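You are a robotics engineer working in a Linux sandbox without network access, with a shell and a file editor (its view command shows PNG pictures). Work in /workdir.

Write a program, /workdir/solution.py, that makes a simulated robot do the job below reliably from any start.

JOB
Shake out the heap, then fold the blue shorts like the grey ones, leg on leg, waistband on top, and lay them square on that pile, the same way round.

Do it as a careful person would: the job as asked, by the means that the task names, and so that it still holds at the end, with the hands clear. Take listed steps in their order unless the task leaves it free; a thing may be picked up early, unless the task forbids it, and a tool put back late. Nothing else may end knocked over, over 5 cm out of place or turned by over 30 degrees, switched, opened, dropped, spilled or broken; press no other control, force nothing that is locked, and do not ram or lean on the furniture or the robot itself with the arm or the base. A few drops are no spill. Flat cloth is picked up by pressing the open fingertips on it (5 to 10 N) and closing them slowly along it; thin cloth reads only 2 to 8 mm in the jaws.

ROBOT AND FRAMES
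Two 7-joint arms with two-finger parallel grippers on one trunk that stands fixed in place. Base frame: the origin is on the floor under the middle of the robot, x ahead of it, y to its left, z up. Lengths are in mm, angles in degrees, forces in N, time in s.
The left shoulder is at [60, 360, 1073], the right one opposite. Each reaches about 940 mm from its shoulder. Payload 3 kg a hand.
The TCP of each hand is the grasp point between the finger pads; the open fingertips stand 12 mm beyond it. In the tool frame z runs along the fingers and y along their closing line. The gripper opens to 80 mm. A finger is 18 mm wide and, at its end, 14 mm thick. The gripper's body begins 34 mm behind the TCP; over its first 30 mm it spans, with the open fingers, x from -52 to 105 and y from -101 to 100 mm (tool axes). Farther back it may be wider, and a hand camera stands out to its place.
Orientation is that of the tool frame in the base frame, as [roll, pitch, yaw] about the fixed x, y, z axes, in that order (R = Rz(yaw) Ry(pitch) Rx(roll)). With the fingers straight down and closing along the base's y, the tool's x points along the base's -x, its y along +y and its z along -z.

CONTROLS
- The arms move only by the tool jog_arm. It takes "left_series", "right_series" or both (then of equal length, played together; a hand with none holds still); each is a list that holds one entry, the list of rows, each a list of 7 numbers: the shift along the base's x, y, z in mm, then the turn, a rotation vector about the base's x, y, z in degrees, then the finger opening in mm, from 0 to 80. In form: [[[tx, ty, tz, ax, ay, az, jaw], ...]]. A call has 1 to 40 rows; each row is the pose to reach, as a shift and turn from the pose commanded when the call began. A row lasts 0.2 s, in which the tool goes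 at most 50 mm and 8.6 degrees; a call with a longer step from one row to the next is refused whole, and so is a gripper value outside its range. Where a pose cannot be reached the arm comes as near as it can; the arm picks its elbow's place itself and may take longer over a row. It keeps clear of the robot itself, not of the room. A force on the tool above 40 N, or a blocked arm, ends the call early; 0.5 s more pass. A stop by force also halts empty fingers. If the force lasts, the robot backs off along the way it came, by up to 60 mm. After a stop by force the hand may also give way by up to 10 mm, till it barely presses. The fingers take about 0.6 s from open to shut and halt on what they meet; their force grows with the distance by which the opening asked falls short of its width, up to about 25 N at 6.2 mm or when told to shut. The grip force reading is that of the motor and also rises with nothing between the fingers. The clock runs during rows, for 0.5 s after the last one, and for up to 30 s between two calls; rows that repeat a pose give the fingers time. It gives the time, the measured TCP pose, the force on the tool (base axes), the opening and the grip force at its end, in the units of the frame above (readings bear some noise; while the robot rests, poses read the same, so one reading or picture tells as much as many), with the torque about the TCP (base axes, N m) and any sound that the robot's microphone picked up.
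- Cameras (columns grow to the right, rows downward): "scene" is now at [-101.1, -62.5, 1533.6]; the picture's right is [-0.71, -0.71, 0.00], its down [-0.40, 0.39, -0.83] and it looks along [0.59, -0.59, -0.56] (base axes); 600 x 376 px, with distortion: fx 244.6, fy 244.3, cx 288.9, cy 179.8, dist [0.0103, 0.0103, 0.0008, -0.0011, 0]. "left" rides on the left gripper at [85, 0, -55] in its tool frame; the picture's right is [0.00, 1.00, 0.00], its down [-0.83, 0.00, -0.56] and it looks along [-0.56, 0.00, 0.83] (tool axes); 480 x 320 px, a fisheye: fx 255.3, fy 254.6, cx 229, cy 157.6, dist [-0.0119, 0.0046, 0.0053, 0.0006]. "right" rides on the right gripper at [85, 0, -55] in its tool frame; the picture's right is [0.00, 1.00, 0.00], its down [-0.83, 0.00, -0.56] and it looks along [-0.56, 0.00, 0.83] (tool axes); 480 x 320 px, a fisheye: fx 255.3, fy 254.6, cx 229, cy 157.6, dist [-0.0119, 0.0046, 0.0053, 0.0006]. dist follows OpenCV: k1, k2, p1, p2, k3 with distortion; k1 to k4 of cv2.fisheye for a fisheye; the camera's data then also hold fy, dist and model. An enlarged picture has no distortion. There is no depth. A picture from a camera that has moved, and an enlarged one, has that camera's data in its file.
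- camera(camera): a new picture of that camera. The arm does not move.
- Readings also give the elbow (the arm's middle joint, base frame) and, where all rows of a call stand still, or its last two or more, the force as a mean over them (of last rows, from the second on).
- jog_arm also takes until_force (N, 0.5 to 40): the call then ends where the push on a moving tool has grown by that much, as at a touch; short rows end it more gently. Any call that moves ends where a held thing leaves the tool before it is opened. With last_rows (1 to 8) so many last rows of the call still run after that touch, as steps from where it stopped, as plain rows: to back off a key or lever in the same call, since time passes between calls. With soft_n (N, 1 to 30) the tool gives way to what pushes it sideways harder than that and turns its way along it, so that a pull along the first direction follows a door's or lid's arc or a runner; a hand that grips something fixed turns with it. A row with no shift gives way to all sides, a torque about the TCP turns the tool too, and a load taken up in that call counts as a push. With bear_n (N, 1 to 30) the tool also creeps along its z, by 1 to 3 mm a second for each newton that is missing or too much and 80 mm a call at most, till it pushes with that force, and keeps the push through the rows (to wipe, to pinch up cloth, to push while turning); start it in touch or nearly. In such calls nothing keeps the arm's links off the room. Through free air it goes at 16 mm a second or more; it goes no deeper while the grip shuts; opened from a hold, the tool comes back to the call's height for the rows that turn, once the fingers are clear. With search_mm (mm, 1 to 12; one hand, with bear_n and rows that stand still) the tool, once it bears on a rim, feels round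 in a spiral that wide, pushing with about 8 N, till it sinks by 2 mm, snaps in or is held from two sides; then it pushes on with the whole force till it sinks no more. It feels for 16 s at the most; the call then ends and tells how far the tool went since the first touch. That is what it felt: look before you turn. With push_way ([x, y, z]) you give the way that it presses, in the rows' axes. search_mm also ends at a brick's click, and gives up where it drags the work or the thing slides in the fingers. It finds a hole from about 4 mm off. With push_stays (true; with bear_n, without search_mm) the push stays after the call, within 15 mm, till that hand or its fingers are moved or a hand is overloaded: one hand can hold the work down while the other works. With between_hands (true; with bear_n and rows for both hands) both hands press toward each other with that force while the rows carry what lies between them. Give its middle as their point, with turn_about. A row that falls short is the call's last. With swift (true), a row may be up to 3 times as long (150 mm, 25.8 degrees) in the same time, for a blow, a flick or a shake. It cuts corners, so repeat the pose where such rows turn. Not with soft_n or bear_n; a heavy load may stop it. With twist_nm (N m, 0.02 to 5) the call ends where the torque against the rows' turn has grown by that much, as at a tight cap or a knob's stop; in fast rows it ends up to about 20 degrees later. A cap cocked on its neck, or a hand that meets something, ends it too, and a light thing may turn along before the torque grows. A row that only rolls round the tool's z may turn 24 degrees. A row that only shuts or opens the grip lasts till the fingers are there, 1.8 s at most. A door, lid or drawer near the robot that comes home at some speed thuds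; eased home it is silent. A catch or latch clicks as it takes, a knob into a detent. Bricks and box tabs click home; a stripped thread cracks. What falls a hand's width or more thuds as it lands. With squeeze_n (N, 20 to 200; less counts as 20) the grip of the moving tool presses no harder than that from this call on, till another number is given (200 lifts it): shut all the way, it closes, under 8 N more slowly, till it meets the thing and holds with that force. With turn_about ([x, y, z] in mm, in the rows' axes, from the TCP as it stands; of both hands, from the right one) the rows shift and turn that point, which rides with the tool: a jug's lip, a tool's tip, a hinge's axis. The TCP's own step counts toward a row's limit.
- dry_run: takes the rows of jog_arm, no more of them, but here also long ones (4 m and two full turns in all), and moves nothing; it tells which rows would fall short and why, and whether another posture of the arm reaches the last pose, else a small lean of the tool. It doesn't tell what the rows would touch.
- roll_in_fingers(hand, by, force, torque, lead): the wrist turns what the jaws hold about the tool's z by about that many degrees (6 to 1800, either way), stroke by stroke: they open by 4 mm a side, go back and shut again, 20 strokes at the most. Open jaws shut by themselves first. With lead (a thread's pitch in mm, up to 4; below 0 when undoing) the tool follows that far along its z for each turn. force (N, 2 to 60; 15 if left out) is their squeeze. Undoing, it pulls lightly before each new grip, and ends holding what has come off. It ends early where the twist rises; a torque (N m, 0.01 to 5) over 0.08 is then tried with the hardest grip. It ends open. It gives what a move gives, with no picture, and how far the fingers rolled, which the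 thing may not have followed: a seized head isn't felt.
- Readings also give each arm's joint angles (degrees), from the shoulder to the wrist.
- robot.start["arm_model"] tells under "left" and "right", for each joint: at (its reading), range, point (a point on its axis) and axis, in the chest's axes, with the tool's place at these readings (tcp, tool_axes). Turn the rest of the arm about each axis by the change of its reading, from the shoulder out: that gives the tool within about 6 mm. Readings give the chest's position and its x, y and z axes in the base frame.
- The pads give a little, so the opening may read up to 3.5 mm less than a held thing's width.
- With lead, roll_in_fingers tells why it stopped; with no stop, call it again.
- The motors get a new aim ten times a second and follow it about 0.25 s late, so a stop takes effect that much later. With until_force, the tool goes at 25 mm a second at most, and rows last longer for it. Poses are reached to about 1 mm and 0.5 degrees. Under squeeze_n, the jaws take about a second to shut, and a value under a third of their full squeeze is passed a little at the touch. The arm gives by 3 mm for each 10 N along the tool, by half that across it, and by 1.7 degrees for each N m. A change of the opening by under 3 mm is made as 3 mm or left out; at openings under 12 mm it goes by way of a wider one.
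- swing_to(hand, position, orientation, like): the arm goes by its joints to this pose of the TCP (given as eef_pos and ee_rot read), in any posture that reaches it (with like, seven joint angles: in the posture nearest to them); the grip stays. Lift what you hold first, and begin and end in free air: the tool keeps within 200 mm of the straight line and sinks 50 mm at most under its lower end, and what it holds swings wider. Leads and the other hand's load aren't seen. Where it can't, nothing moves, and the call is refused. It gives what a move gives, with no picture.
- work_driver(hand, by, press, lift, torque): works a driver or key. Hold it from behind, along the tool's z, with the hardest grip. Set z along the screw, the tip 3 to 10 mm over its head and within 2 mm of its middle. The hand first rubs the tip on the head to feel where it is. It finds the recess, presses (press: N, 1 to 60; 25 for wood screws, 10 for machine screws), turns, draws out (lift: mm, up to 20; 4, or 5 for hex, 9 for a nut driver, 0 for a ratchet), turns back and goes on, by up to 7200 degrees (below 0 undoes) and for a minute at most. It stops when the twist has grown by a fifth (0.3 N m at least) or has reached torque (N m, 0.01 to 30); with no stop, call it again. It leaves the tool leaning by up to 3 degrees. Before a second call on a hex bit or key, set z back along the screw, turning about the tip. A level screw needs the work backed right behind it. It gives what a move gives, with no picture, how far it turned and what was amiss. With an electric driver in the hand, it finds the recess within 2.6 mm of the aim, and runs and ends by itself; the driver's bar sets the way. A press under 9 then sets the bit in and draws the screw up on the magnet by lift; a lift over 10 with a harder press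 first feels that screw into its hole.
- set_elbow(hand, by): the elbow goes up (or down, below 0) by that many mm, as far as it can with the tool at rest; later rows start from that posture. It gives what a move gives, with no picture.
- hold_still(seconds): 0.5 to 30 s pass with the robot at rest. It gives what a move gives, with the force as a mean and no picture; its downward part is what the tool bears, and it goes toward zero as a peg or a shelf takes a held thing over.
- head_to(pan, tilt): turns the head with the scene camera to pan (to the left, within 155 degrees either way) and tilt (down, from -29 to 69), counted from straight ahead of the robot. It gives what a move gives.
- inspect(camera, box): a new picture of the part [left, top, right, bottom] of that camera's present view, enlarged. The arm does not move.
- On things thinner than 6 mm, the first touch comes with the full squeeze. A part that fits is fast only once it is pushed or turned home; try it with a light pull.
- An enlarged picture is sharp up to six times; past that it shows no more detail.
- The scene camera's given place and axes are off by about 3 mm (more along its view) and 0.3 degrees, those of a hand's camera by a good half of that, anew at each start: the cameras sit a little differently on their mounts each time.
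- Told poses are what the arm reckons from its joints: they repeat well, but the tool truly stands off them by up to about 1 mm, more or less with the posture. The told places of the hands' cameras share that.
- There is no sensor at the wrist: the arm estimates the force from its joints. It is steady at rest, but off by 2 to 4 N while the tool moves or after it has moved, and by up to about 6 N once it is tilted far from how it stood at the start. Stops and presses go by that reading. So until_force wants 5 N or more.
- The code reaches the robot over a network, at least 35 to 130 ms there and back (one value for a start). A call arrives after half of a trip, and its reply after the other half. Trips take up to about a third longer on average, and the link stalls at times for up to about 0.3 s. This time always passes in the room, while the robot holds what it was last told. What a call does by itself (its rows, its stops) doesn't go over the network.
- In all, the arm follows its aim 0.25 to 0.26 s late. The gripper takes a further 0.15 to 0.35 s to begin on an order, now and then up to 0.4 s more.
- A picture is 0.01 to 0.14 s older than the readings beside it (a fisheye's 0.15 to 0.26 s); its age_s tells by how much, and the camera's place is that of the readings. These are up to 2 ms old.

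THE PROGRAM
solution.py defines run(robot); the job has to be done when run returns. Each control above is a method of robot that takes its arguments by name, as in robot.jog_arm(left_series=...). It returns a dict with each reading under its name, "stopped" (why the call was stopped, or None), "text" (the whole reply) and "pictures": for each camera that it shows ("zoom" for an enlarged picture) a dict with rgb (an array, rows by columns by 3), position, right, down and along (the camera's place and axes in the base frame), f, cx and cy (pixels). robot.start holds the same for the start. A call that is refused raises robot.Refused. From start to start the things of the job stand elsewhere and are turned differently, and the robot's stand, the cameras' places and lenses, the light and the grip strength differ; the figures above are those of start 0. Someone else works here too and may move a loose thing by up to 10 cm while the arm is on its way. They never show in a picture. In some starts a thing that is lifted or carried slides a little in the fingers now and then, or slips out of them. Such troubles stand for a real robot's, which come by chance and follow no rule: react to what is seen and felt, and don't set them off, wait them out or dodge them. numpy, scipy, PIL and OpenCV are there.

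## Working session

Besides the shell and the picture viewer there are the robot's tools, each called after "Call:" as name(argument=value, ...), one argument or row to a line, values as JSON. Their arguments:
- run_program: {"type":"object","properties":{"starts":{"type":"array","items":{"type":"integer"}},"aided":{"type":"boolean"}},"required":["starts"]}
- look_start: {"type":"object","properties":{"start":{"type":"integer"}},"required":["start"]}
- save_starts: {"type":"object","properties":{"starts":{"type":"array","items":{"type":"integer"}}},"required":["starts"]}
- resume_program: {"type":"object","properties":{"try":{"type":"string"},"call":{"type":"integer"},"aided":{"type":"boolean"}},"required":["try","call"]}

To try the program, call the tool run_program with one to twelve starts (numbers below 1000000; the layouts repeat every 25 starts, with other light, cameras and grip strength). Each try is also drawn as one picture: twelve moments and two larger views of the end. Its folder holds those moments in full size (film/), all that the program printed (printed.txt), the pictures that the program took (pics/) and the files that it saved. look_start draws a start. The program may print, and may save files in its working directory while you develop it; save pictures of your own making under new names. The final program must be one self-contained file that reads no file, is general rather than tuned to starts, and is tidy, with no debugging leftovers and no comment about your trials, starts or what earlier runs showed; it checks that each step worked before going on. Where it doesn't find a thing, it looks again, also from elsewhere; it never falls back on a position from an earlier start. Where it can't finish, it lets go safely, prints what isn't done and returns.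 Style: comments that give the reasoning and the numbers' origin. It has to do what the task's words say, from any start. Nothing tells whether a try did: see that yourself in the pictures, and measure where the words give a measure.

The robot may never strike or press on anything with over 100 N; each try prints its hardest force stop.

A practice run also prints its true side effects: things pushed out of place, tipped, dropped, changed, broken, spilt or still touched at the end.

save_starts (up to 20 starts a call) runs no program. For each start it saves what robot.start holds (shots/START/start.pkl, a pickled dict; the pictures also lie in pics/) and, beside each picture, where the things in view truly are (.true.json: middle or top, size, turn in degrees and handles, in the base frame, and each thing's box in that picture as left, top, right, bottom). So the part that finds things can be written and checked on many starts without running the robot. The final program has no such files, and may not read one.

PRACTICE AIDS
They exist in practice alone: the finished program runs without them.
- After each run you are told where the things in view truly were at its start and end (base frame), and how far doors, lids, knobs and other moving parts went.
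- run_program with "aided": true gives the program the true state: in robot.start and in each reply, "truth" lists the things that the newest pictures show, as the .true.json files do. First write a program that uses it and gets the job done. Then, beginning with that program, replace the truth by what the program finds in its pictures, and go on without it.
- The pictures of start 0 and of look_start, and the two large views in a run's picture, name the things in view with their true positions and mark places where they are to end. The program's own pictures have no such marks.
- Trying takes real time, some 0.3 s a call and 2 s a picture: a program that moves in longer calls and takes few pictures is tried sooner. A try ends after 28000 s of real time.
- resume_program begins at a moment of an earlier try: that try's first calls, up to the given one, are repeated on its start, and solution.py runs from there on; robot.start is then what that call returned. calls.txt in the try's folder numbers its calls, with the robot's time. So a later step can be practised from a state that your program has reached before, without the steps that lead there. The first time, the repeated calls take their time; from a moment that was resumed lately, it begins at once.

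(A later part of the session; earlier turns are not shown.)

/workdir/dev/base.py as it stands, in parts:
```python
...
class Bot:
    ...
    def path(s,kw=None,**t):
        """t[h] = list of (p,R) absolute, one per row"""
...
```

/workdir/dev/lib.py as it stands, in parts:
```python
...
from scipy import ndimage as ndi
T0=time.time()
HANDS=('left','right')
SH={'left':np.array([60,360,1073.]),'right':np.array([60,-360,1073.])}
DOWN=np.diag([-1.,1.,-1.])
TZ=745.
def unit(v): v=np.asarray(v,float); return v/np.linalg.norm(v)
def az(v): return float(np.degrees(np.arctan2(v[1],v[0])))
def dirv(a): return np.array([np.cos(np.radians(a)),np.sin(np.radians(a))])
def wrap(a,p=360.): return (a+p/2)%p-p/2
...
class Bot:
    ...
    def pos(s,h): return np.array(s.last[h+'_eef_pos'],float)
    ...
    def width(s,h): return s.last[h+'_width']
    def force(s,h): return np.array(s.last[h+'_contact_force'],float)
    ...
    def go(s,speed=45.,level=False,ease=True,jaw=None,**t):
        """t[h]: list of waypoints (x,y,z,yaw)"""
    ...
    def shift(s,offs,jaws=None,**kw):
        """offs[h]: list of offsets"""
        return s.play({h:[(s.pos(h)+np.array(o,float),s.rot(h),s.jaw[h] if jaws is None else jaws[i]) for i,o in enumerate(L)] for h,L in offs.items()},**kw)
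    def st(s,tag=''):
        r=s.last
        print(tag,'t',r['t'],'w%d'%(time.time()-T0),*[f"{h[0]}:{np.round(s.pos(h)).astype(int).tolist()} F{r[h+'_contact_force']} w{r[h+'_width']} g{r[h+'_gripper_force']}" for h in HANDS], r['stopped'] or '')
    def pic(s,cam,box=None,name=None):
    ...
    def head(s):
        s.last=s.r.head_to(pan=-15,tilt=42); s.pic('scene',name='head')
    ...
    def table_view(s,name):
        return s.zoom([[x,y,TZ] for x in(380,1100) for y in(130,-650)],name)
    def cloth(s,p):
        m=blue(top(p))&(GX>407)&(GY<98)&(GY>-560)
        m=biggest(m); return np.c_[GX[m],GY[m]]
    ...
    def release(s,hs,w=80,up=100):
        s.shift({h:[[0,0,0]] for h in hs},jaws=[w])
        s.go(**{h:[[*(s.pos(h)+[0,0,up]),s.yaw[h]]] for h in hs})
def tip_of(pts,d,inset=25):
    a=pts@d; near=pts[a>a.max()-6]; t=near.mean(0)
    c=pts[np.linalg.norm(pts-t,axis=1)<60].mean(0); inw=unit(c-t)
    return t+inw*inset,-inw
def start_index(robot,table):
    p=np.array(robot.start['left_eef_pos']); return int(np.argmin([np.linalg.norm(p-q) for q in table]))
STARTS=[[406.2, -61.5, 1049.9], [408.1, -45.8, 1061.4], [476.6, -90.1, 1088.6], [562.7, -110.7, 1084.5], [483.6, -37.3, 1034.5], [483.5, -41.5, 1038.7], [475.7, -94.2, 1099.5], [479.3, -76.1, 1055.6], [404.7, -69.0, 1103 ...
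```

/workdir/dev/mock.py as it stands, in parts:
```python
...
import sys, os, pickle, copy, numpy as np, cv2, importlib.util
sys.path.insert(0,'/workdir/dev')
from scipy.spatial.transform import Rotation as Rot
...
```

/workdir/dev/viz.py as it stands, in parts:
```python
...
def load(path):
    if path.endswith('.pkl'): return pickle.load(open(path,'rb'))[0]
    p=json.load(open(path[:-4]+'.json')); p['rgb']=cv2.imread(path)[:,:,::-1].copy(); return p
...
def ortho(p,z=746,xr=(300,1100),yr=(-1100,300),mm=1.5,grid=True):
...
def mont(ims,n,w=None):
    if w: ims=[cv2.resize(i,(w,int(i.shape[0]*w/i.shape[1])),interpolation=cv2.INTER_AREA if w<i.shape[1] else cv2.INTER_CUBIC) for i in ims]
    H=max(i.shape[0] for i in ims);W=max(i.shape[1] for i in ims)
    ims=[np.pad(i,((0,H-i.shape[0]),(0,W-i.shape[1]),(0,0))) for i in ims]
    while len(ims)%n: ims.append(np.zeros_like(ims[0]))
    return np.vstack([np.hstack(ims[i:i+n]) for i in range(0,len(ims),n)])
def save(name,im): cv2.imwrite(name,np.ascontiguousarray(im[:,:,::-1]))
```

```bash
cd /workdir; cat > dev/m.py <<'EOF'
#!/usr/bin/env python3
"""m.py out 'glob of runs' 'name1,name2' cols width [o]"""
import sys,re; sys.path.insert(0,'/workdir/dev')
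from viz import *
out,rg,names,cols,w=sys.argv[1:6]; mode=sys.argv[6] if len(sys.argv)>6 else ''
ds=[]
for g in rg.split(','): ds+=sorted(glob.glob('/workdir/runs/'+g),key=lambda d:[int(x) for x in re.findall(r'\d+',d)])
ims=[]
for d in ds:
    for n in names.split(','):
        fs=sorted(glob.glob(f'{d}/p_*_{n}.pkl'))
        if not fs: ims.append(np.zeros((10,int(w),3),np.uint8)); continue
        for f in fs:
            p=load(f); im=p['rgb'].copy()
            if mode.startswith('o'):
                a=[float(x) for x in mode[1:].split(',')] if len(mode)>1 else [747,350,1100,-650,200]
                im=ortho(p,a[0],a[1:3],a[3:5],(a[4]-a[3])/int(w),grid=True)
            im=cv2.resize(im,(int(w),int(im.shape[0]*int(w)/im.shape[1])),interpolation=cv2.INTER_AREA)
            cv2.putText(im,d.split('/')[-1]+' '+f.split('/')[-1][2:-4],(2,im.shape[0]-6),0,.45,(255,0,255),1,cv2.LINE_AA); ims.append(im)
save(out,mont(ims,int(cols)))
EOF
chmod +x dev/m.py; dev/m.py v1.png '007_start[2-7]' hang0,tip0,hang1,tip1,diag,tip2 6 330; dev/m.py v2.png '007_start[2467],007_start1[01]' side,flat 4 480; cut -c1-150 runs/007_start0/printed.txt | head -32
```

```text
variant 0
  T head [[583, -344, 746], [589, -461, 746], [697, -476, 748], [724, -326, 748]] neck [652.0, -431.0, 746.0] open 0.18 top 863.0
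heap t 9.1 w67 l:[480, 230, 1000] F[-0.5, -0.6, -0.5] w80.0 g0.1 r:[630, -350, 810] F[1.1, 2.5, 2.3] w11.1 g24.2 
up t 13.1 w132 l:[480, 230, 1000] F[-0.1, 0.6, -0.6] w80.0 g0.1 r:[580, -20, 1279] F[-1.0, 2.0, -2.0] w10.0 g22.1 
  T hang0 [[559, -126, 905], [635, -40, 1095], [629, 12, 1094], [537, -14, 911]] neck [556.0, 47.0, 1039.0] open 0.12 top 1298.0
  hang 426.0
hang t 16.9 w184 l:[480, 230, 1000] F[0.4, 3.6, 0.3] w80.0 g0.0 r:[580, -20, 1279] F[-1.3, 2.4, -1.0] w10.0 g21.6 
  T tip0 [[569, -274, 746], [631, -344, 753], [676, -311, 750], [539, -148, 749]] neck [646.0, -245.0, 780.0] open 0.24 top 825.0
  tip [ 541.35162447 -171.05277972] [-0.20263641  0.97925405]
 touch t 29.4 w304 l:[480, 230, 1000] F[-0.5, 3.2, 1.5] w80.0 g0.1 r:[542, -171, 759] F[0.3, 0.3, 2.0] w70.0 g0.1 stopped in row 7 (right hand): the f
 shut t 33.2 w343 l:[480, 230, 1000] F[-0.4, 1.7, 0.7] w80.0 g0.1 r:[542, -172, 759] F[-0.2, 1.1, 6.1] w4.8 g25.5 
up t 37.6 w389 l:[480, 230, 1000] F[2.1, 2.3, 0.6] w80.0 g0.1 r:[579, -20, 1458] F[-0.6, 2.6, -1.4] w4.6 g24.6 
  T hang1 [[620, 17, 1041], [549, -121, 846], [695, -63, 1154], [587, 11, 1457]] neck [657.0, -33.0, 1312.0] open 0.12 top 1477.0
  hang 633.0
hang t 43.5 w438 l:[480, 230, 1000] F[1.1, 3.6, -0.5] w80.0 g0.0 r:[579, -20, 1458] F[0.1, 3.1, -1.9] w4.6 g25.1 
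  T tip1L [[601, -267, 751], [564, -225, 747], [640, -433, 746], [585, -451, 934]] neck [664.0, -481.0, 814.0] open 0.26 top 962.0
  T tip1 [[601, -267, 751], [564, -225, 747], [640, -433, 746], [585, -451, 933]] neck [664.0, -481.0, 813.0] open 0.26 top 962.0
  tip [ 564.22652045 -245.29012437] [0.11093918 0.9938272 ]
 touch t 53.9 w553 l:[565, -246, 762] F[1.0, 0.8, 1.4] w70.0 g0.1 r:[580, -480, 945] F[-0.1, 2.2, 0.2] w4.6 g25.4 stopped in row 7 (left hand): the fo
 shut t 60.1 w622 l:[565, -246, 762] F[-0.3, 0.3, 6.8] w7.5 g10.8 r:[580, -480, 945] F[0.3, 1.9, 0.7] w4.6 g24.9 
  !! stopped stopped in row 15 (left hand): the held thing left the tool; the commanded pose is now the measured one
lifted t 63.5 w673 l:[619, 58, 1213] F[0.3, 0.8, -0.3] w0.0 g19.8 r:[620, -451, 1217] F[0.3, 2.1, -2.2] w4.6 g26.0 stopped in row 15 (left hand): the 
taut t 67.3 w707 l:[619, 138, 1212] F[-0.4, 0.7, 2.4] w0.0 g19.8 r:[620, -530, 1217] F[1.1, 1.3, -1.6] w4.6 g24.9 
  span 668.6999999999999
eased t 68.1 w715 l:[619, 132, 1213] F[-0.5, 0.1, 1.4] w0.0 g19.6 r:[619, -525, 1217] F[0.0, 0.9, -0.7] w4.6 g24.6 
shaken t 70.7 w742 l:[619, 132, 1213] F[1.0, 0.9, 1.7] w0.0 g19.8 r:[619, -525, 1217] F[0.2, 2.4, -0.9] w4.6 g24.6 
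  T diag [[649, -531, 785], [548, -406, 748], [673, -461, 920], [627, -496, 1206]] neck [621.0, -495.0, 1064.0] open 0.13 top 1234.0
laid t 75.2 w793 l:[430, 132, 800] F[1.3, 1.6, 1.4] w0.0 g19.6 r:[430, -524, 800] F[0.0, 1.1, 0.8] w4.6 g25.0 
  T tip2 [[725, -525, 746], [548, -406, 749], [698, -461, 789], [381, -524, 727]] neck [545.0, -484.0, 776.0] open 0.25 top 833.0
  tip [ 771.21892252 -539.86486993] [ 0.80942492 -0.58722338]
 touch t 84.9 w851 l:[430, 133, 800] F[0.0, 2.8, 0.5] w0.0 g19.7 r:[776, -540, 791] F[0.2, 3.2, 5.3] w69.5 g0.1 stopped in row 2 (right hand): the for
 shut t 87.3 w874 l:[430, 132, 800] F[-0.1, 2.7, 0.8] w0.0 g19.7 r:[775, -541, 783] F[-0.6, 2.6, 2.1] w0.0 g19.8 
```

View /workdir/v1.png

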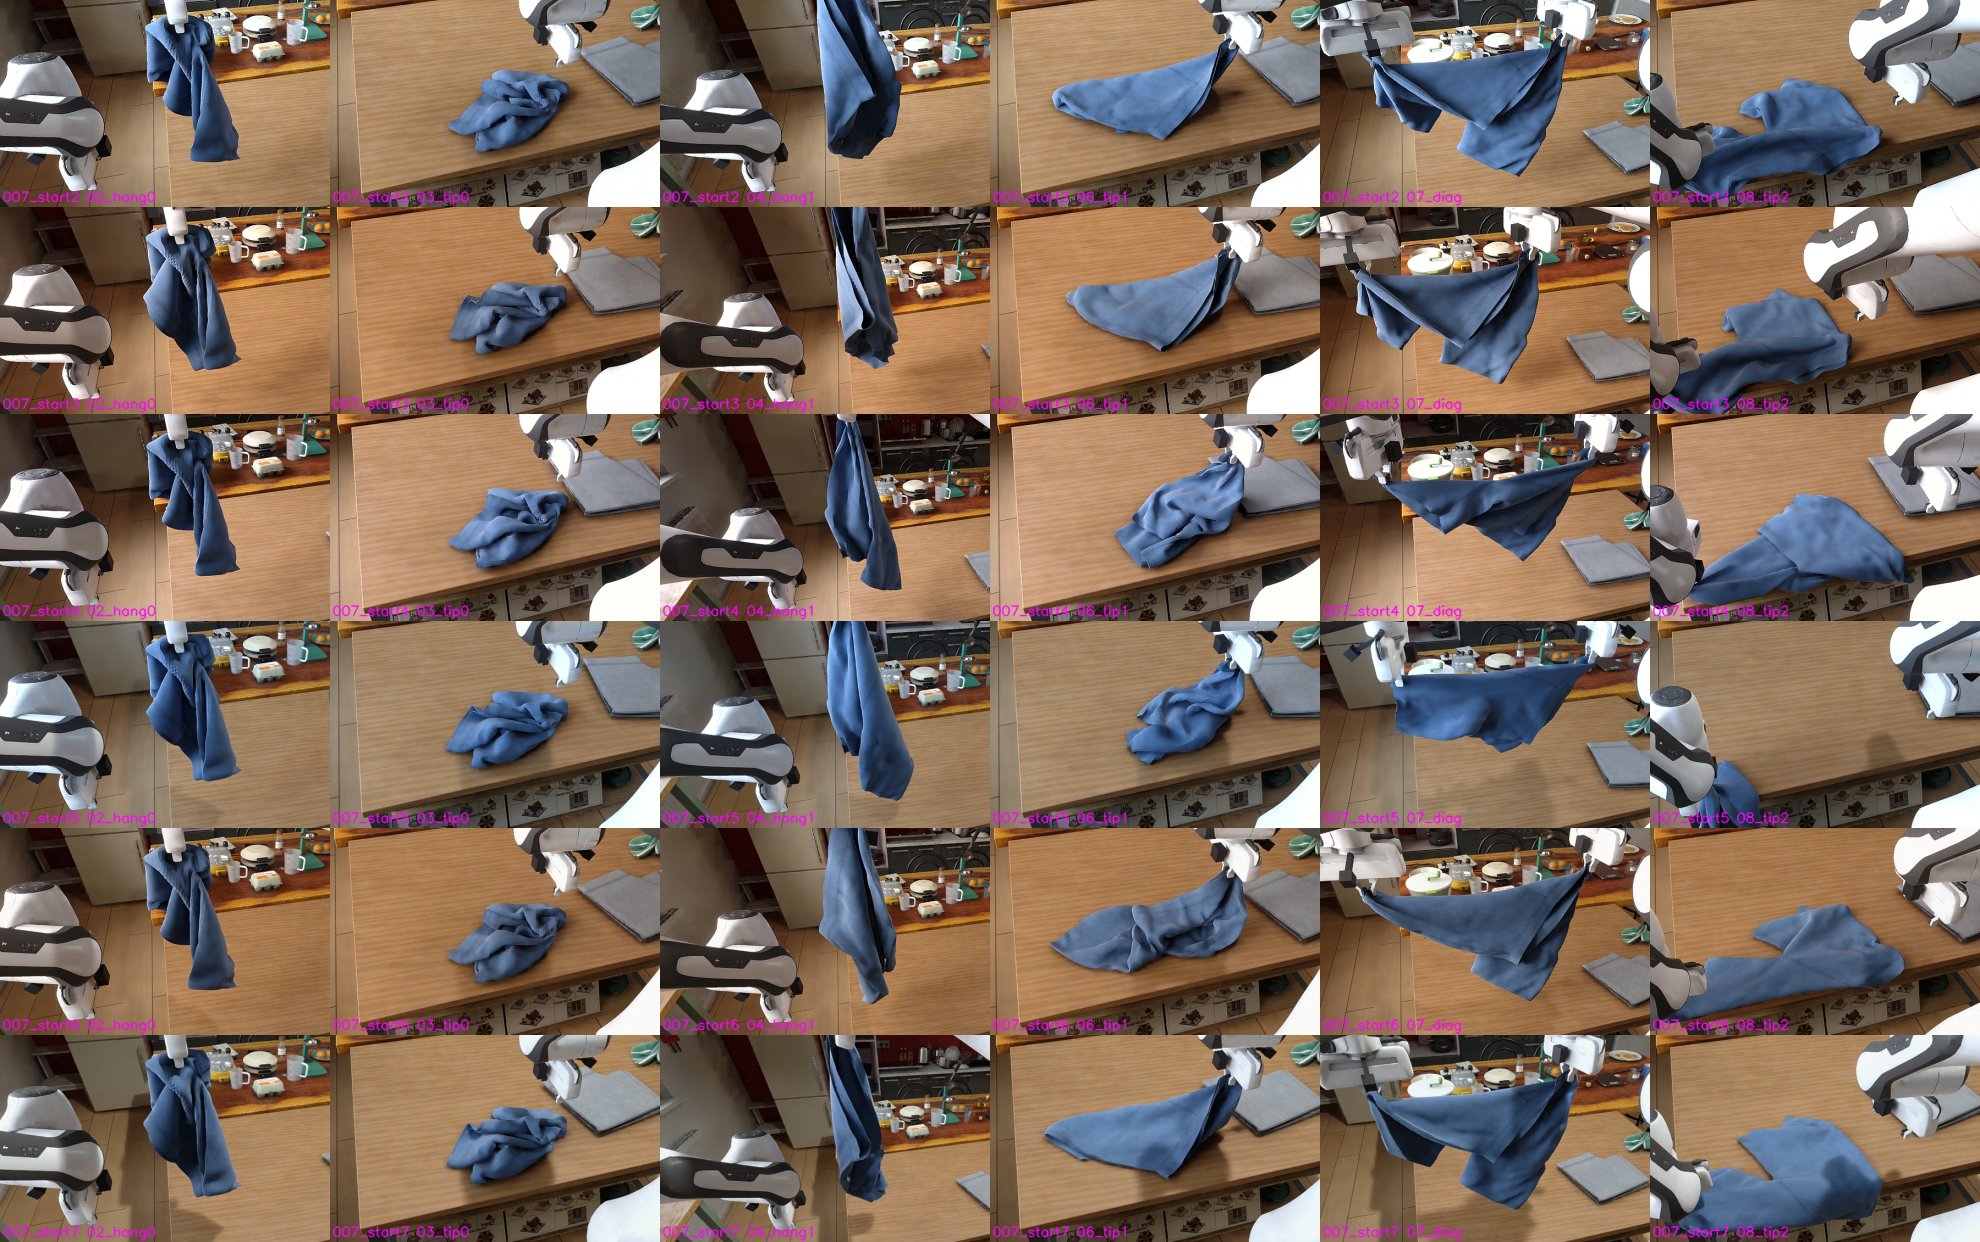

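View /workdir/v2.png

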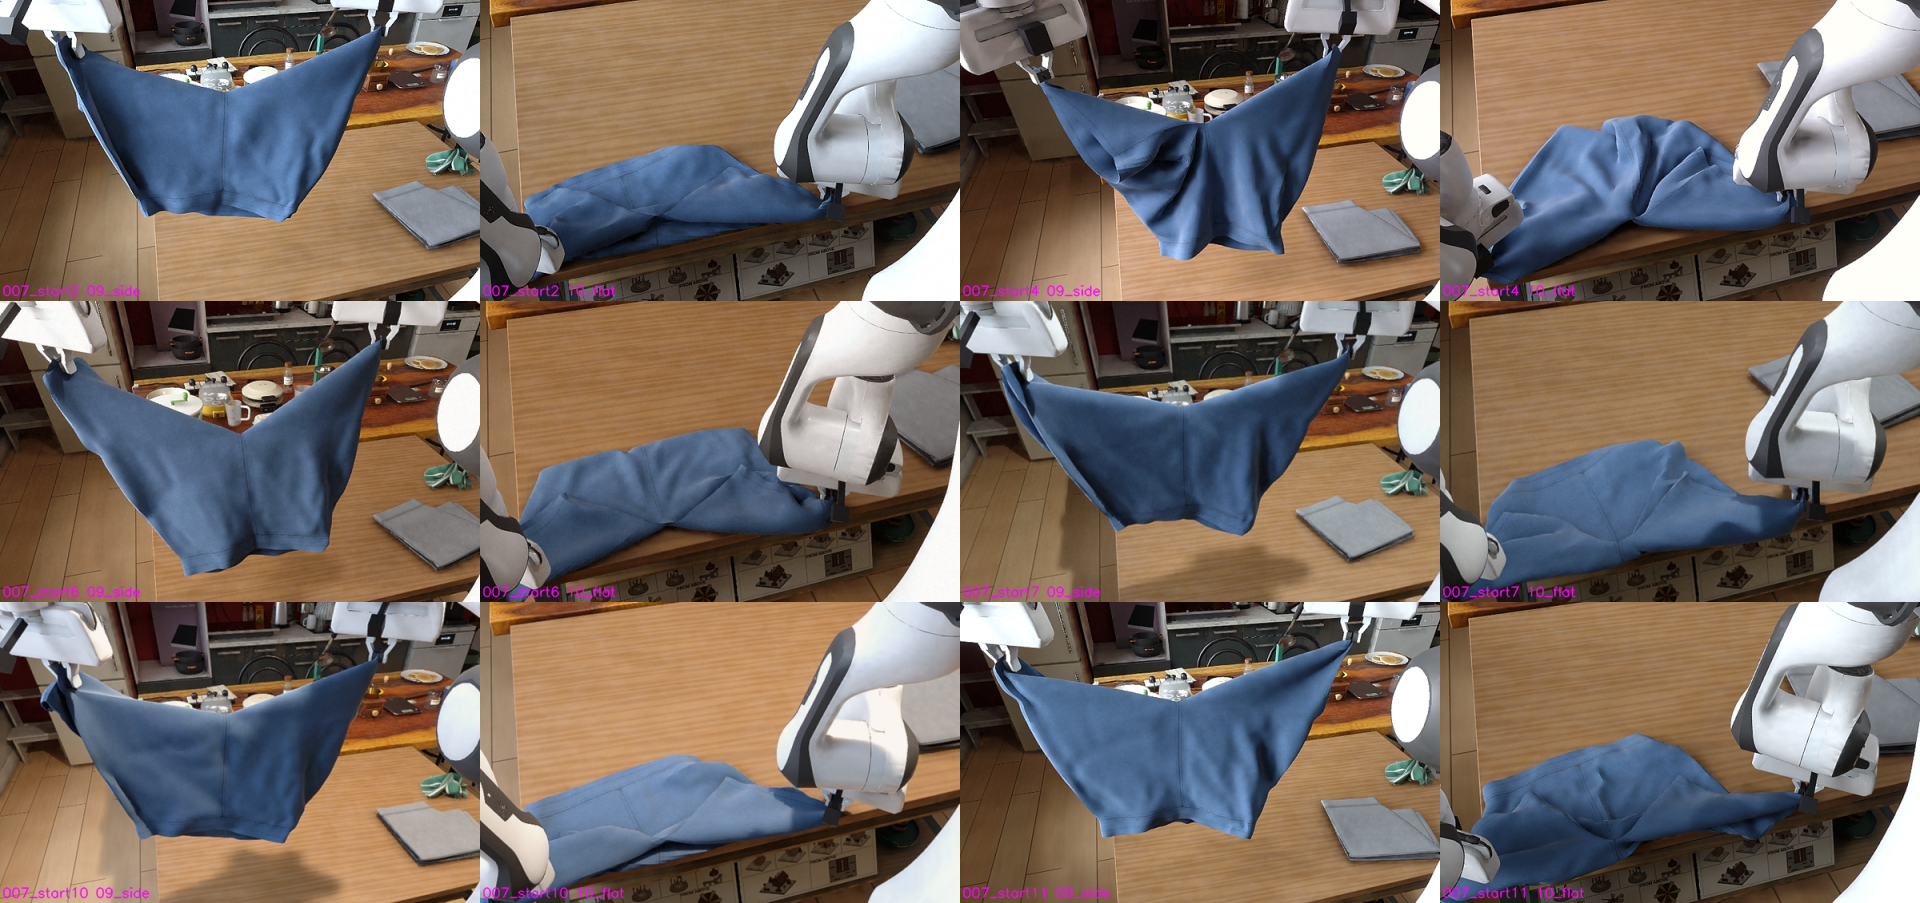

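```bash
cd /workdir; python3 - <<'EOF'
import re
for k in range(12):
    L=[l for l in open(f'runs/007_start{k}/printed.txt') if re.match(r'\s*(touch|shut|up|lifted|taut)',l)]
    out=[]
    def P(l):
        m=re.search(r't ([\d.]+) w\d+ l:\[(.*?)\] F\[(.*?)\] w(\S+) g(\S+) r:\[(.*?)\] F\[(.*?)\] w(\S+) g(\S+)',l).groups()
        return float(m[0]),{'l':(m[1].split(', ')[2],m[2].split(', ')[2],m[3],m[4]),'r':(m[5].split(', ')[2],m[6].split(', ')[2],m[7],m[8])}
    j=0
    for i,l in enumerate(L):
        if 'touch' in l[:8]:
            h='rlr'[j]; j+=1; t0,a=P(l); t1,b=P(L[i+1]); _,c=P(L[i+2])
            out.append(f"{h} z{a[h][0]} F{a[h][1]} |{t1-t0:.1f}s z{b[h][0]} F{b[h][1]} w{b[h][2]} g{b[h][3]} >w{c[h][2]} g{c[h][3]}".ljust(58))
    print(k,*out)
EOF
grep -h '!!' runs/007_start*/printed.txt | cut -c1-160; cat runs/007_start6/calls.txt | tr '\n' ';' | sed 's/ s / /g;s/jog_arm/j/g'
```

```text
0 r z759 F2.0 |3.8s z759 F6.1 w4.8 g25.5 >w4.6 g24.6         l z762 F1.4 |6.2s z762 F6.8 w7.5 g10.8 >w0.0 g19.8         r z791 F5.3 |2.4s z783 F2.1 w0.0 g19.8 >w0.0 g19.3        
1 r z760 F1.6 |8.4s z760 F6.8 w7.2 g6.1 >w4.7 g44.9          l z768 F2.1 |8.9s z765 F7.0 w7.9 g10.9 >w1.8 g40.5         r z759 F0.8 |7.6s z757 F6.6 w6.1 g4.6 >w4.3 g45.4         
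2 r z764 F1.6 |6.2s z762 F6.8 w4.9 g4.6 >w3.1 g39.8          l z764 F0.9 |3.2s z761 F6.7 w3.1 g33.2 >w3.1 g33.0         r z760 F0.7 |6.2s z760 F6.9 w4.2 g11.7 >w3.9 g10.3        
3 r z764 F1.7 |8.9s z762 F7.0 w7.2 g7.6 >w6.4 g5.6           l z767 F2.8 |4.7s z767 F6.8 w6.7 g17.7 >w6.1 g16.9         r z760 F1.3 |8.0s z760 F7.0 w7.8 g5.5 >w4.1 g20.7         
4 r z760 F2.2 |6.1s z760 F6.4 w7.1 g7.8 >w6.6 g6.0           l z769 F2.0 |6.1s z760 F6.7 w3.9 g6.4 >w3.7 g6.2           r z760 F2.8 |6.2s z760 F7.8 w4.1 g7.7 >w3.4 g5.7          
5 r z761 F1.6 |4.1s z761 F6.9 w4.2 g31.3 >w3.7 g30.7         l z765 F2.0 |9.0s z763 F7.2 w8.6 g7.6 >w4.4 g30.8          r z882 F0.1 |2.4s z874 F1.8 w0.0 g22.4 >w0.0 g23.6        
6 r z763 F3.5 |6.2s z760 F7.1 w5.0 g5.3 >w4.7 g4.7           l z760 F2.1 |3.2s z760 F5.8 w4.8 g17.7 >w4.7 g17.1         r z759 F2.5 |3.2s z759 F6.8 w4.4 g27.7 >w4.3 g26.7        
7 r z763 F2.3 |4.4s z761 F8.0 w3.3 g42.2 >w3.3 g41.4         l z764 F2.4 |8.1s z763 F7.3 w8.9 g5.3 >w5.2 g34.0          r z759 F1.2 |8.0s z758 F7.6 w7.4 g5.8 >w3.0 g39.6         
8 r z761 F1.6 |6.2s z761 F6.2 w3.8 g8.2 >w3.4 g6.6           l z765 F4.2 |4.6s z765 F6.7 w4.4 g39.6 >w4.4 g40.2        
9 r z761 F1.6 |8.6s z760 F6.6 w7.7 g5.5 >w4.8 g28.3          l z760 F2.4 |4.7s z761 F6.5 w4.8 g28.3 >w4.5 g28.3         r z763 F0.7 |3.8s z762 F6.7 w9.3 g25.8 >w3.8 g28.3        
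10 r z763 F1.6 |3.6s z762 F6.8 w4.2 g35.4 >w3.8 g35.5         l z763 F3.8 |3.7s z764 F6.4 w6.3 g20.0 >w4.9 g35.0         r z761 F1.8 |6.2s z760 F7.1 w4.5 g11.1 >w4.5 g10.3        
11 r z762 F3.0 |8.7s z760 F7.0 w7.8 g2.9 >w2.8 g19.5          l z764 F2.7 |3.3s z762 F7.6 w2.9 g27.0 >w2.8 g26.6         r z755 F-0.6 |1.5s z757 F1.0 w32.5 g0.1 >w3.6 g7.6        
  !! stopped stopped in row 15 (left hand): the held thing left the tool; the commanded pose is now the measured one
  !! stopped stopped in row 14 (left hand): the force on the tool passed its limit at 47 N (the readings are from after the stop); the commanded pose is now the
  !! stopped stopped in row 3 (right hand): the force on the tool passed its limit at 40 N (the readings are from after the stop); the commanded pose is now the
  !! stopped stopped in row 13 (left hand): the force on the tool passed its limit at 55 N (the readings are from after the stop) (hand on the other arm); the c
  !! stopped stopped in row 15 (right hand): the held thing left the tool; the commanded pose is now the measured one
1 3.4 j;2 4.6 head_to;3 4.7 camera;4 6.5 j;5 9.8 j;6 13.8 j;7 16.4 j;8 17.7 hold_still;9 17.8 inspect;10 22.2 j;11 24.2 j;12 25.8 j;13 25.9 inspect;14 29.9 j;15 31.8 j;16 38.0 j;17 43.0 j;18 47.4 j;19 48.7 hold_still;20 48.9 inspect;21 53.5 j;22 53.6 camera;23 53.7 inspect;24 57.1 j;25 59.2 j;26 62.4 j;27 65.6 j;28 69.0 j;29 69.8 j;30 72.4 j;31 72.5 inspect;32 76.9 j;33 78.5 j;34 80.3 j;35 80.4 inspect;36 84.2 j;37 86.3 j;38 89.5 j;39 93.1 j;40 98.2 j;41 99.0 j;42 101.9 j;43 102.0 inspect;44 107.2 j;45 107.3 inspect;46 107.4 camera;47 107.5 camera;
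```

```bash
cd /workdir; python3 - <<'EOF'
s=open('dev/lib.py').read()
s=s.replace("T0=time.time()\n","T0=time.time()\nsay=print\ndef print(*a):\n    with open('log.txt','a') as f: say(*a,file=f)\n",1)
s=s.replace("r['stopped'] or '')","(r['stopped'] or '')[:70])")
open('dev/lib.py','w').write(s)
EOF
cat > dev/e5.py <<'EOF'
def run(robot):
    b=Bot(robot); k=start_index(robot,STARTS); v=k%6; R='right'
    b.go(left=[480,230,1000,-90],right=[480,-480,1000,0]); b.head()
    pts=b.cloth(b.table_view('heap'))
    out=[]
    for a in (180,100,20):
        t,d=tip_of(pts,dirv(a),inset=25 if a!=20 else 40); yaw=wrap(az(d),180)
        b.go(level=True,jaw=70,right=[[*t,900,yaw],[*t,785,yaw]])
        b.shift({R:[[0,0,-4*(i+1)] for i in range(10)]},until_force=5); z0=b.pos(R)[2]; t0=b.last['t']; w=70
        wig=lambda n:[[0.3*(i%2),0,-1.5] for i in range(n)]
        if v==0: b.shift({R:[[0,0,0]]*4},jaws=[w,0,0,0],bear_n=6,squeeze_n=30)
        if v==1: b.shift({R:wig(14)},jaws=list(np.linspace(w,0,9)[1:])+[0]*6)
        if v==2: b.shift({R:wig(14)},jaws=list(np.linspace(w,0,9)[1:])+[0]*6,squeeze_n=30)
        if v==3: b.shift({R:wig(7)},jaws=[0]*7)
        if v==4: b.shift({R:wig(10)},jaws=[0]*10,squeeze_n=30)
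        if v==5:
            b.shift({R:wig(8)},jaws=list(np.linspace(w,16,7)[1:])+[16]*2); b.shift({R:[[0,0,1],[0,0,2],[0,0,3],[0,0,3.5],[0,0,4]]},jaws=[0]*5)
        f=lambda:f"w{b.width(R)} g{b.last['right_gripper_force']}"
        o=f"z{z0:.1f} {b.last['t']-t0:.1f}s F{b.force(R)[2]} {f()} {'STOP' if b.last['stopped'] else ''}"
        b.shift({R:[[0,0,z] for z in(5,15,30,50,60)]}); o+=' > '+f()
        b.shift({R:[[0,0,-z] for z in(20,40)]}); o+=' > '+f()
        out.append(o); b.release([R],up=120)
    say(v,' || '.join(out))
EOF
cat dev/lib.py dev/e5.py > solution.py; python3 dev/mock.py 0 1 2 3 4 5 | cut -c1-100
```

```text
0 z753.0 1.4s F0.0 w4.0 g0  > w4.0 g0 > w4.0 g0 || z753.0 1.4s F0.0 w4.0 g0  > w4.0 g0 > w4.0 g0 || 
total 41.800000000000004 25
1 z753.0 3.4s F0.0 w4.0 g0  > w4.0 g0 > w4.0 g0 || z753.0 3.4s F0.0 w4.0 g0  > w4.0 g0 > w4.0 g0 || 
total 47.800000000000004 25
2 z753.0 3.4s F0.0 w4.0 g0  > w4.0 g0 > w4.0 g0 || z753.0 3.4s F0.0 w4.0 g0  > w4.0 g0 > w4.0 g0 || 
total 47.800000000000004 25
3 z753.0 2.0s F0.0 w4.0 g0  > w4.0 g0 > w4.0 g0 || z753.0 2.0s F0.0 w4.0 g0  > w4.0 g0 > w4.0 g0 || 
total 43.60000000000001 25
4 z753.0 2.6s F0.0 w4.0 g0  > w4.0 g0 > w4.0 g0 || z753.0 2.6s F0.0 w4.0 g0  > w4.0 g0 > w4.0 g0 || 
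total 45.40000000000001 25
5 z753.0 3.8s F0.0 w4.0 g0  > w4.0 g0 > w4.0 g0 || z753.0 3.8s F0.0 w4.0 g0  > w4.0 g0 > w4.0 g0 || 
total 49.00000000000001 28
```

Call:
run_program(
  starts=[0,1,2,3,4,5,6,7,8,9,10,11],
  aided=true,
)

```text
start 0: the program ran to its end; ended at 52 s after 25 calls; force stops 0; side effects: none; picture: runs/008_start0/film.png
truly, at the start (base frame, mm): blue shorts middle [632.0, -355.0, 778.0], its own corners (two of the hem, then the upper outer ends) [[583.0, -344.0, 746.0], [589.0, -461.0, 746.0], [697.0, -476.0, 748.0], [724.0, -326.0, 748.0]], the middle of its top edge [652.0, -431.0, 746.0], 18% lying open; folded grey shorts middle [623.0, -720.0, 769.0], turned -83.0 degrees
truly, at the end (base frame, mm): blue shorts middle [635.0, -342.0, 773.0], its own corners (two of the hem, then the upper outer ends) [[594.0, -341.0, 746.0], [606.0, -465.0, 746.0], [724.0, -437.0, 747.0], [735.0, -319.0, 747.0]], the middle of its top edge [669.0, -409.0, 747.0], 19% lying open; folded grey shorts middle [623.0, -720.0, 769.0], turned -83.0 degrees; folded grey shorts middle [619.0, -727.0, 753.0], turned -86.0 degrees
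0 z762.9 3.0s F5.4 w8.8 g23.7  > w8.1 g21.6 > w8.1 g22.0 || z776.5 3.7s F7.6 w8.5 g22.8  > w7.3 g20.2 > w7.3 g19.6 || z764.5 6.2s F5.7 w7.3 g10.2  > w4.3 g25.1 > w4.3 g24.5

start 1: the program ran to its end; ended at 64 s after 25 calls; force stops 0; side effects: none; picture: runs/008_start1/film.png
truly, at the start (base frame, mm): blue shorts middle [632.0, -355.0, 778.0], its own corners (two of the hem, then the upper outer ends) [[583.0, -344.0, 746.0], [589.0, -461.0, 746.0], [697.0, -476.0, 748.0], [724.0, -326.0, 748.0]], the middle of its top edge [652.0, -431.0, 746.0], 18% lying open
truly, at the end (base frame, mm): blue shorts middle [633.0, -353.0, 772.0], its own corners (two of the hem, then the upper outer ends) [[585.0, -347.0, 746.0], [597.0, -467.0, 746.0], [728.0, -451.0, 747.0], [727.0, -326.0, 747.0]], the middle of its top edge [666.0, -424.0, 747.0], 19% lying open; folded grey shorts middle [621.0, -724.0, 769.0], turned -96.0 degrees; folded grey shorts middle [615.0, -730.0, 753.0], turned -99.0 degrees
1 z767.2 6.0s F3.6 w3.6 g45.5  > w3.2 g45.1 > w3.2 g45.3 || z784.3 14.4s F2.2 w7.9 g8.4  > w4.3 g44.7 > w4.3 g44.5 || z763.9 5.3s F4.9 w3.2 g42.3  > w2.9 g42.4 > w2.9 g41.8

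start 2: the program ran to its end; ended at 54 s after 25 calls; force stops 0; side effects: none; picture: runs/008_start2/film.png
truly, at the start (base frame, mm): blue shorts middle [632.0, -355.0, 778.0], its own corners (two of the hem, then the upper outer ends) [[583.0, -344.0, 746.0], [589.0, -461.0, 746.0], [697.0, -476.0, 748.0], [724.0, -326.0, 748.0]], the middle of its top edge [652.0, -431.0, 746.0], 18% lying open; folded grey shorts middle [629.0, -800.0, 769.0], turned -81.0 degrees
truly, at the end (base frame, mm): blue shorts middle [635.0, -349.0, 772.0], its own corners (two of the hem, then the upper outer ends) [[585.0, -345.0, 746.0], [603.0, -466.0, 746.0], [735.0, -445.0, 746.0], [727.0, -326.0, 747.0]], the middle of its top edge [670.0, -420.0, 747.0], 18% lying open
2 z768.5 5.2s F3.3 w3.4 g38.4  > w3.4 g39.3 > w3.4 g39.0 || z783.6 5.2s F3.7 w5.7 g33.7  > w4.9 g31.9 > w4.9 g31.1 || z764.8 6.4s F4.1 w3.9 g29.1  > w3.9 g28.8 > w3.9 g28.6

start 3: the program ran to its end; ended at 43 s after 25 calls; force stops 0; side effects: none; picture: runs/008_start3/film.png
truly, at the start (base frame, mm): blue shorts middle [632.0, -355.0, 778.0], its own corners (two of the hem, then the upper outer ends) [[583.0, -344.0, 746.0], [589.0, -461.0, 746.0], [697.0, -476.0, 748.0], [724.0, -326.0, 748.0]], the middle of its top edge [652.0, -431.0, 746.0], 18% lying open; folded grey shorts middle [632.0, -714.0, 769.0], turned -91.0 degrees; folded grey shorts middle [626.0, -720.0, 753.0], turned -93.0 degrees
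truly, at the end (base frame, mm): blue shorts middle [635.0, -344.0, 773.0], its own corners (two of the hem, then the upper outer ends) [[593.0, -333.0, 746.0], [601.0, -465.0, 746.0], [731.0, -438.0, 747.0], [736.0, -327.0, 747.0]], the middle of its top edge [666.0, -412.0, 747.0], 19% lying open; folded grey shorts middle [632.0, -714.0, 769.0], turned -91.0 degrees; folded grey shorts middle [626.0, -720.0, 753.0], turned -93.0 degrees
3 z769.1 2.0s F1.7 w6.1 g6.8  > w3.8 g20.9 > w3.8 g20.8 || z779.4 2.5s F4.3 w8.1 g12.7  > w7.5 g11.9 > w7.5 g12.2 || z764.9 2.6s F7.9 w9.9 g7.8  > w5.2 g14.1 > w5.2 g13.5

start 4: the program ran to its end; ended at 44 s after 25 calls; force stops 0; side effects: none; picture: runs/008_start4/film.png
truly, at the start (base frame, mm): blue shorts middle [632.0, -355.0, 778.0], its own corners (two of the hem, then the upper outer ends) [[583.0, -344.0, 746.0], [589.0, -461.0, 746.0], [697.0, -476.0, 748.0], [724.0, -326.0, 748.0]], the middle of its top edge [652.0, -431.0, 746.0], 18% lying open; folded grey shorts middle [655.0, -696.0, 769.0], turned -91.0 degrees; folded grey shorts middle [649.0, -702.0, 753.0], turned -94.0 degrees
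truly, at the end (base frame, mm): blue shorts middle [634.0, -353.0, 772.0], its own corners (two of the hem, then the upper outer ends) [[585.0, -347.0, 746.0], [598.0, -466.0, 746.0], [729.0, -452.0, 746.0], [729.0, -328.0, 747.0]], the middle of its top edge [667.0, -424.0, 747.0], 19% lying open; folded grey shorts middle [655.0, -696.0, 769.0], turned -91.0 degrees; folded grey shorts middle [649.0, -702.0, 753.0], turned -94.0 degrees
4 z767.2 2.5s F6.2 w5.6 g5.9  > w3.7 g23.1 > w3.7 g22.8 || z783.5 2.5s F4.1 w7.1 g17.5  > w6.0 g15.1 > w6.0 g14.4 || z764.0 2.5s F5.1 w8.2 g14.5  > w4.8 g7.2 > w4.8 g6.7

start 5: the program ran to its end; ended at 53 s after 28 calls; force stops 0; side effects: none; picture: runs/008_start5/film.png
truly, at the start (base frame, mm): blue shorts middle [632.0, -355.0, 778.0], its own corners (two of the hem, then the upper outer ends) [[583.0, -344.0, 746.0], [589.0, -461.0, 746.0], [697.0, -476.0, 748.0], [724.0, -326.0, 748.0]], the middle of its top edge [652.0, -431.0, 746.0], 18% lying open
truly, at the end (base frame, mm): blue shorts middle [636.0, -351.0, 772.0], its own corners (two of the hem, then the upper outer ends) [[584.0, -345.0, 746.0], [600.0, -466.0, 746.0], [723.0, -460.0, 746.0], [727.0, -325.0, 748.0]], the middle of its top edge [667.0, -426.0, 746.0], 18% lying open
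5 z769.4 5.8s F-0.1 w3.7 g30.9  > w3.7 g30.7 > w3.7 g31.0 || z783.0 4.4s F0.3 w6.4 g4.5  > w3.5 g30.9 > w3.5 g31.1 || z764.1 5.0s F0.4 w1.8 g31.0  > w1.8 g31.2 > w1.8 g31.1

start 6: the program ran to its end; ended at 50 s after 25 calls; force stops 0; side effects: none; picture: runs/008_start6/film.png
truly, at the start (base frame, mm): blue shorts middle [632.0, -355.0, 778.0], its own corners (two of the hem, then the upper outer ends) [[583.0, -344.0, 746.0], [589.0, -461.0, 746.0], [697.0, -476.0, 748.0], [724.0, -326.0, 748.0]], the middle of its top edge [652.0, -431.0, 746.0], 18% lying open
truly, at the end (base frame, mm): blue shorts middle [632.0, -351.0, 773.0], its own corners (two of the hem, then the upper outer ends) [[584.0, -346.0, 746.0], [600.0, -466.0, 746.0], [729.0, -450.0, 746.0], [728.0, -328.0, 747.0]], the middle of its top edge [665.0, -421.0, 747.0], 19% lying open
0 z768.6 3.0s F6.4 w6.5 g20.6  > w5.6 g18.7 > w5.6 g19.3 || z779.7 2.4s F6.3 w5.0 g26.9  > w4.6 g27.5 > w4.6 g26.6 || z763.2 6.2s F6.1 w6.2 g7.6  > w3.0 g27.2 > w3.0 g26.9

start 7: the program ran to its end; ended at 59 s after 25 calls; force stops 0; side effects: none; picture: runs/008_start7/film.png
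truly, at the start (base frame, mm): blue shorts middle [632.0, -355.0, 778.0], its own corners (two of the hem, then the upper outer ends) [[583.0, -344.0, 746.0], [589.0, -461.0, 746.0], [697.0, -476.0, 748.0], [724.0, -326.0, 748.0]], the middle of its top edge [652.0, -431.0, 746.0], 18% lying open; folded grey shorts middle [691.0, -703.0, 769.0], turned -76.0 degrees; folded grey shorts middle [687.0, -710.0, 753.0], turned -79.0 degrees
truly, at the end (base frame, mm): blue shorts middle [635.0, -349.0, 772.0], its own corners (two of the hem, then the upper outer ends) [[584.0, -345.0, 746.0], [605.0, -465.0, 746.0], [724.0, -454.0, 748.0], [728.0, -325.0, 747.0]], the middle of its top edge [667.0, -423.0, 746.0], 18% lying open; folded grey shorts middle [691.0, -703.0, 769.0], turned -76.0 degrees; folded grey shorts middle [687.0, -710.0, 753.0], turned -79.0 degrees
1 z768.4 5.1s F2.5 w3.7 g35.9  > w3.7 g36.0 > w3.3 g34.7 || z782.9 9.1s F2.9 w8.1 g8.7  > w7.0 g4.8 > w4.4 g41.7 || z763.8 5.4s F5.4 w2.2 g41.9  > w1.9 g42.4 > w1.9 g41.9

start 8: the program ran to its end; ended at 59 s after 25 calls; force stops 0; side effects: none; picture: runs/008_start8/film.png
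truly, at the start (base frame, mm): blue shorts middle [632.0, -355.0, 778.0], its own corners (two of the hem, then the upper outer ends) [[583.0, -344.0, 746.0], [589.0, -461.0, 746.0], [697.0, -476.0, 748.0], [724.0, -326.0, 748.0]], the middle of its top edge [652.0, -431.0, 746.0], 18% lying open; folded grey shorts middle [612.0, -717.0, 769.0], turned -77.0 degrees
truly, at the end (base frame, mm): blue shorts middle [634.0, -350.0, 772.0], its own corners (two of the hem, then the upper outer ends) [[585.0, -346.0, 746.0], [599.0, -467.0, 746.0], [717.0, -460.0, 748.0], [727.0, -325.0, 747.0]], the middle of its top edge [662.0, -426.0, 746.0], 18% lying open; folded grey shorts middle [612.0, -717.0, 769.0], turned -77.0 degrees; folded grey shorts middle [608.0, -725.0, 753.0], turned -80.0 degrees
2 z768.2 6.2s F5.0 w5.0 g39.8  > w5.0 g39.4 > w5.0 g39.3 || z780.2 5.1s F2.3 w4.0 g40.1  > w3.8 g40.0 > w3.8 g39.8 || z763.8 10.2s F2.2 w0.0 g2.9  > w0.0 g3.4 > w0.0 g2.9

start 9: the program ran to its end; ended at 43 s after 25 calls; force stops 0; side effects: none; picture: runs/008_start9/film.png
truly, at the start (base frame, mm): blue shorts middle [632.0, -355.0, 778.0], its own corners (two of the hem, then the upper outer ends) [[583.0, -344.0, 746.0], [589.0, -461.0, 746.0], [697.0, -476.0, 748.0], [724.0, -326.0, 748.0]], the middle of its top edge [652.0, -431.0, 746.0], 18% lying open
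truly, at the end (base frame, mm): blue shorts middle [635.0, -350.0, 773.0], its own corners (two of the hem, then the upper outer ends) [[584.0, -345.0, 746.0], [601.0, -467.0, 746.0], [731.0, -446.0, 747.0], [728.0, -326.0, 747.0]], the middle of its top edge [669.0, -421.0, 747.0], 18% lying open
3 z767.7 2.5s F3.4 w5.4 g5.9  > w5.1 g4.4 > w4.8 g4.4 || z783.2 1.9s F3.7 w6.1 g27.9  > w5.4 g27.7 > w5.4 g27.7 || z764.2 2.4s F4.4 w5.1 g10.9  > w3.5 g27.9 > w3.5 g28.5

start 10: the program ran to its end; ended at 46 s after 25 calls; force stops 0; side effects: none; picture: runs/008_start10/film.png
truly, at the start (base frame, mm): blue shorts middle [632.0, -355.0, 778.0], its own corners (two of the hem, then the upper outer ends) [[583.0, -344.0, 746.0], [589.0, -461.0, 746.0], [697.0, -476.0, 748.0], [724.0, -326.0, 748.0]], the middle of its top edge [652.0, -431.0, 746.0], 18% lying open
truly, at the end (base frame, mm): blue shorts middle [631.0, -348.0, 773.0], its own corners (two of the hem, then the upper outer ends) [[588.0, -344.0, 746.0], [608.0, -468.0, 746.0], [730.0, -437.0, 747.0], [732.0, -321.0, 747.0]], the middle of its top edge [671.0, -413.0, 747.0], 19% lying open
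4 z763.0 2.7s F6.6 w8.8 g26.2  > w8.4 g26.3 > w8.4 g27.6 || z773.7 2.9s F8.9 w7.3 g27.8  > w6.6 g29.9 > w6.6 g30.9 || z764.3 2.5s F6.1 w4.2 g35.2  > w3.8 g34.9 > w3.8 g35.0

start 11: the program ran to its end; ended at 57 s after 28 calls; force stops 0; side effects: none; picture: runs/008_start11/film.png
truly, at the start (base frame, mm): blue shorts middle [632.0, -355.0, 778.0], its own corners (two of the hem, then the upper outer ends) [[583.0, -344.0, 746.0], [589.0, -461.0, 746.0], [697.0, -476.0, 748.0], [724.0, -326.0, 748.0]], the middle of its top edge [652.0, -431.0, 746.0], 18% lying open
truly, at the end (base frame, mm): blue shorts middle [634.0, -352.0, 772.0], its own corners (two of the hem, then the upper outer ends) [[584.0, -346.0, 746.0], [595.0, -466.0, 746.0], [712.0, -466.0, 748.0], [725.0, -327.0, 747.0]], the middle of its top edge [659.0, -429.0, 746.0], 18% lying open; folded grey shorts middle [607.0, -729.0, 769.0], turned -99.0 degrees; folded grey shorts middle [600.0, -734.0, 753.0], turned -102.0 degrees
5 z767.4 5.6s F0.8 w6.5 g4.5  > w6.0 g3.1 > w5.9 g2.8 || z779.9 9.6s F0.9 w3.4 g26.8  > w3.3 g27.4 > w3.3 g27.1 || z761.8 5.0s F1.0 w0.0 g13.1  > w0.0 g13.4 > w0.0 g13.5
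```

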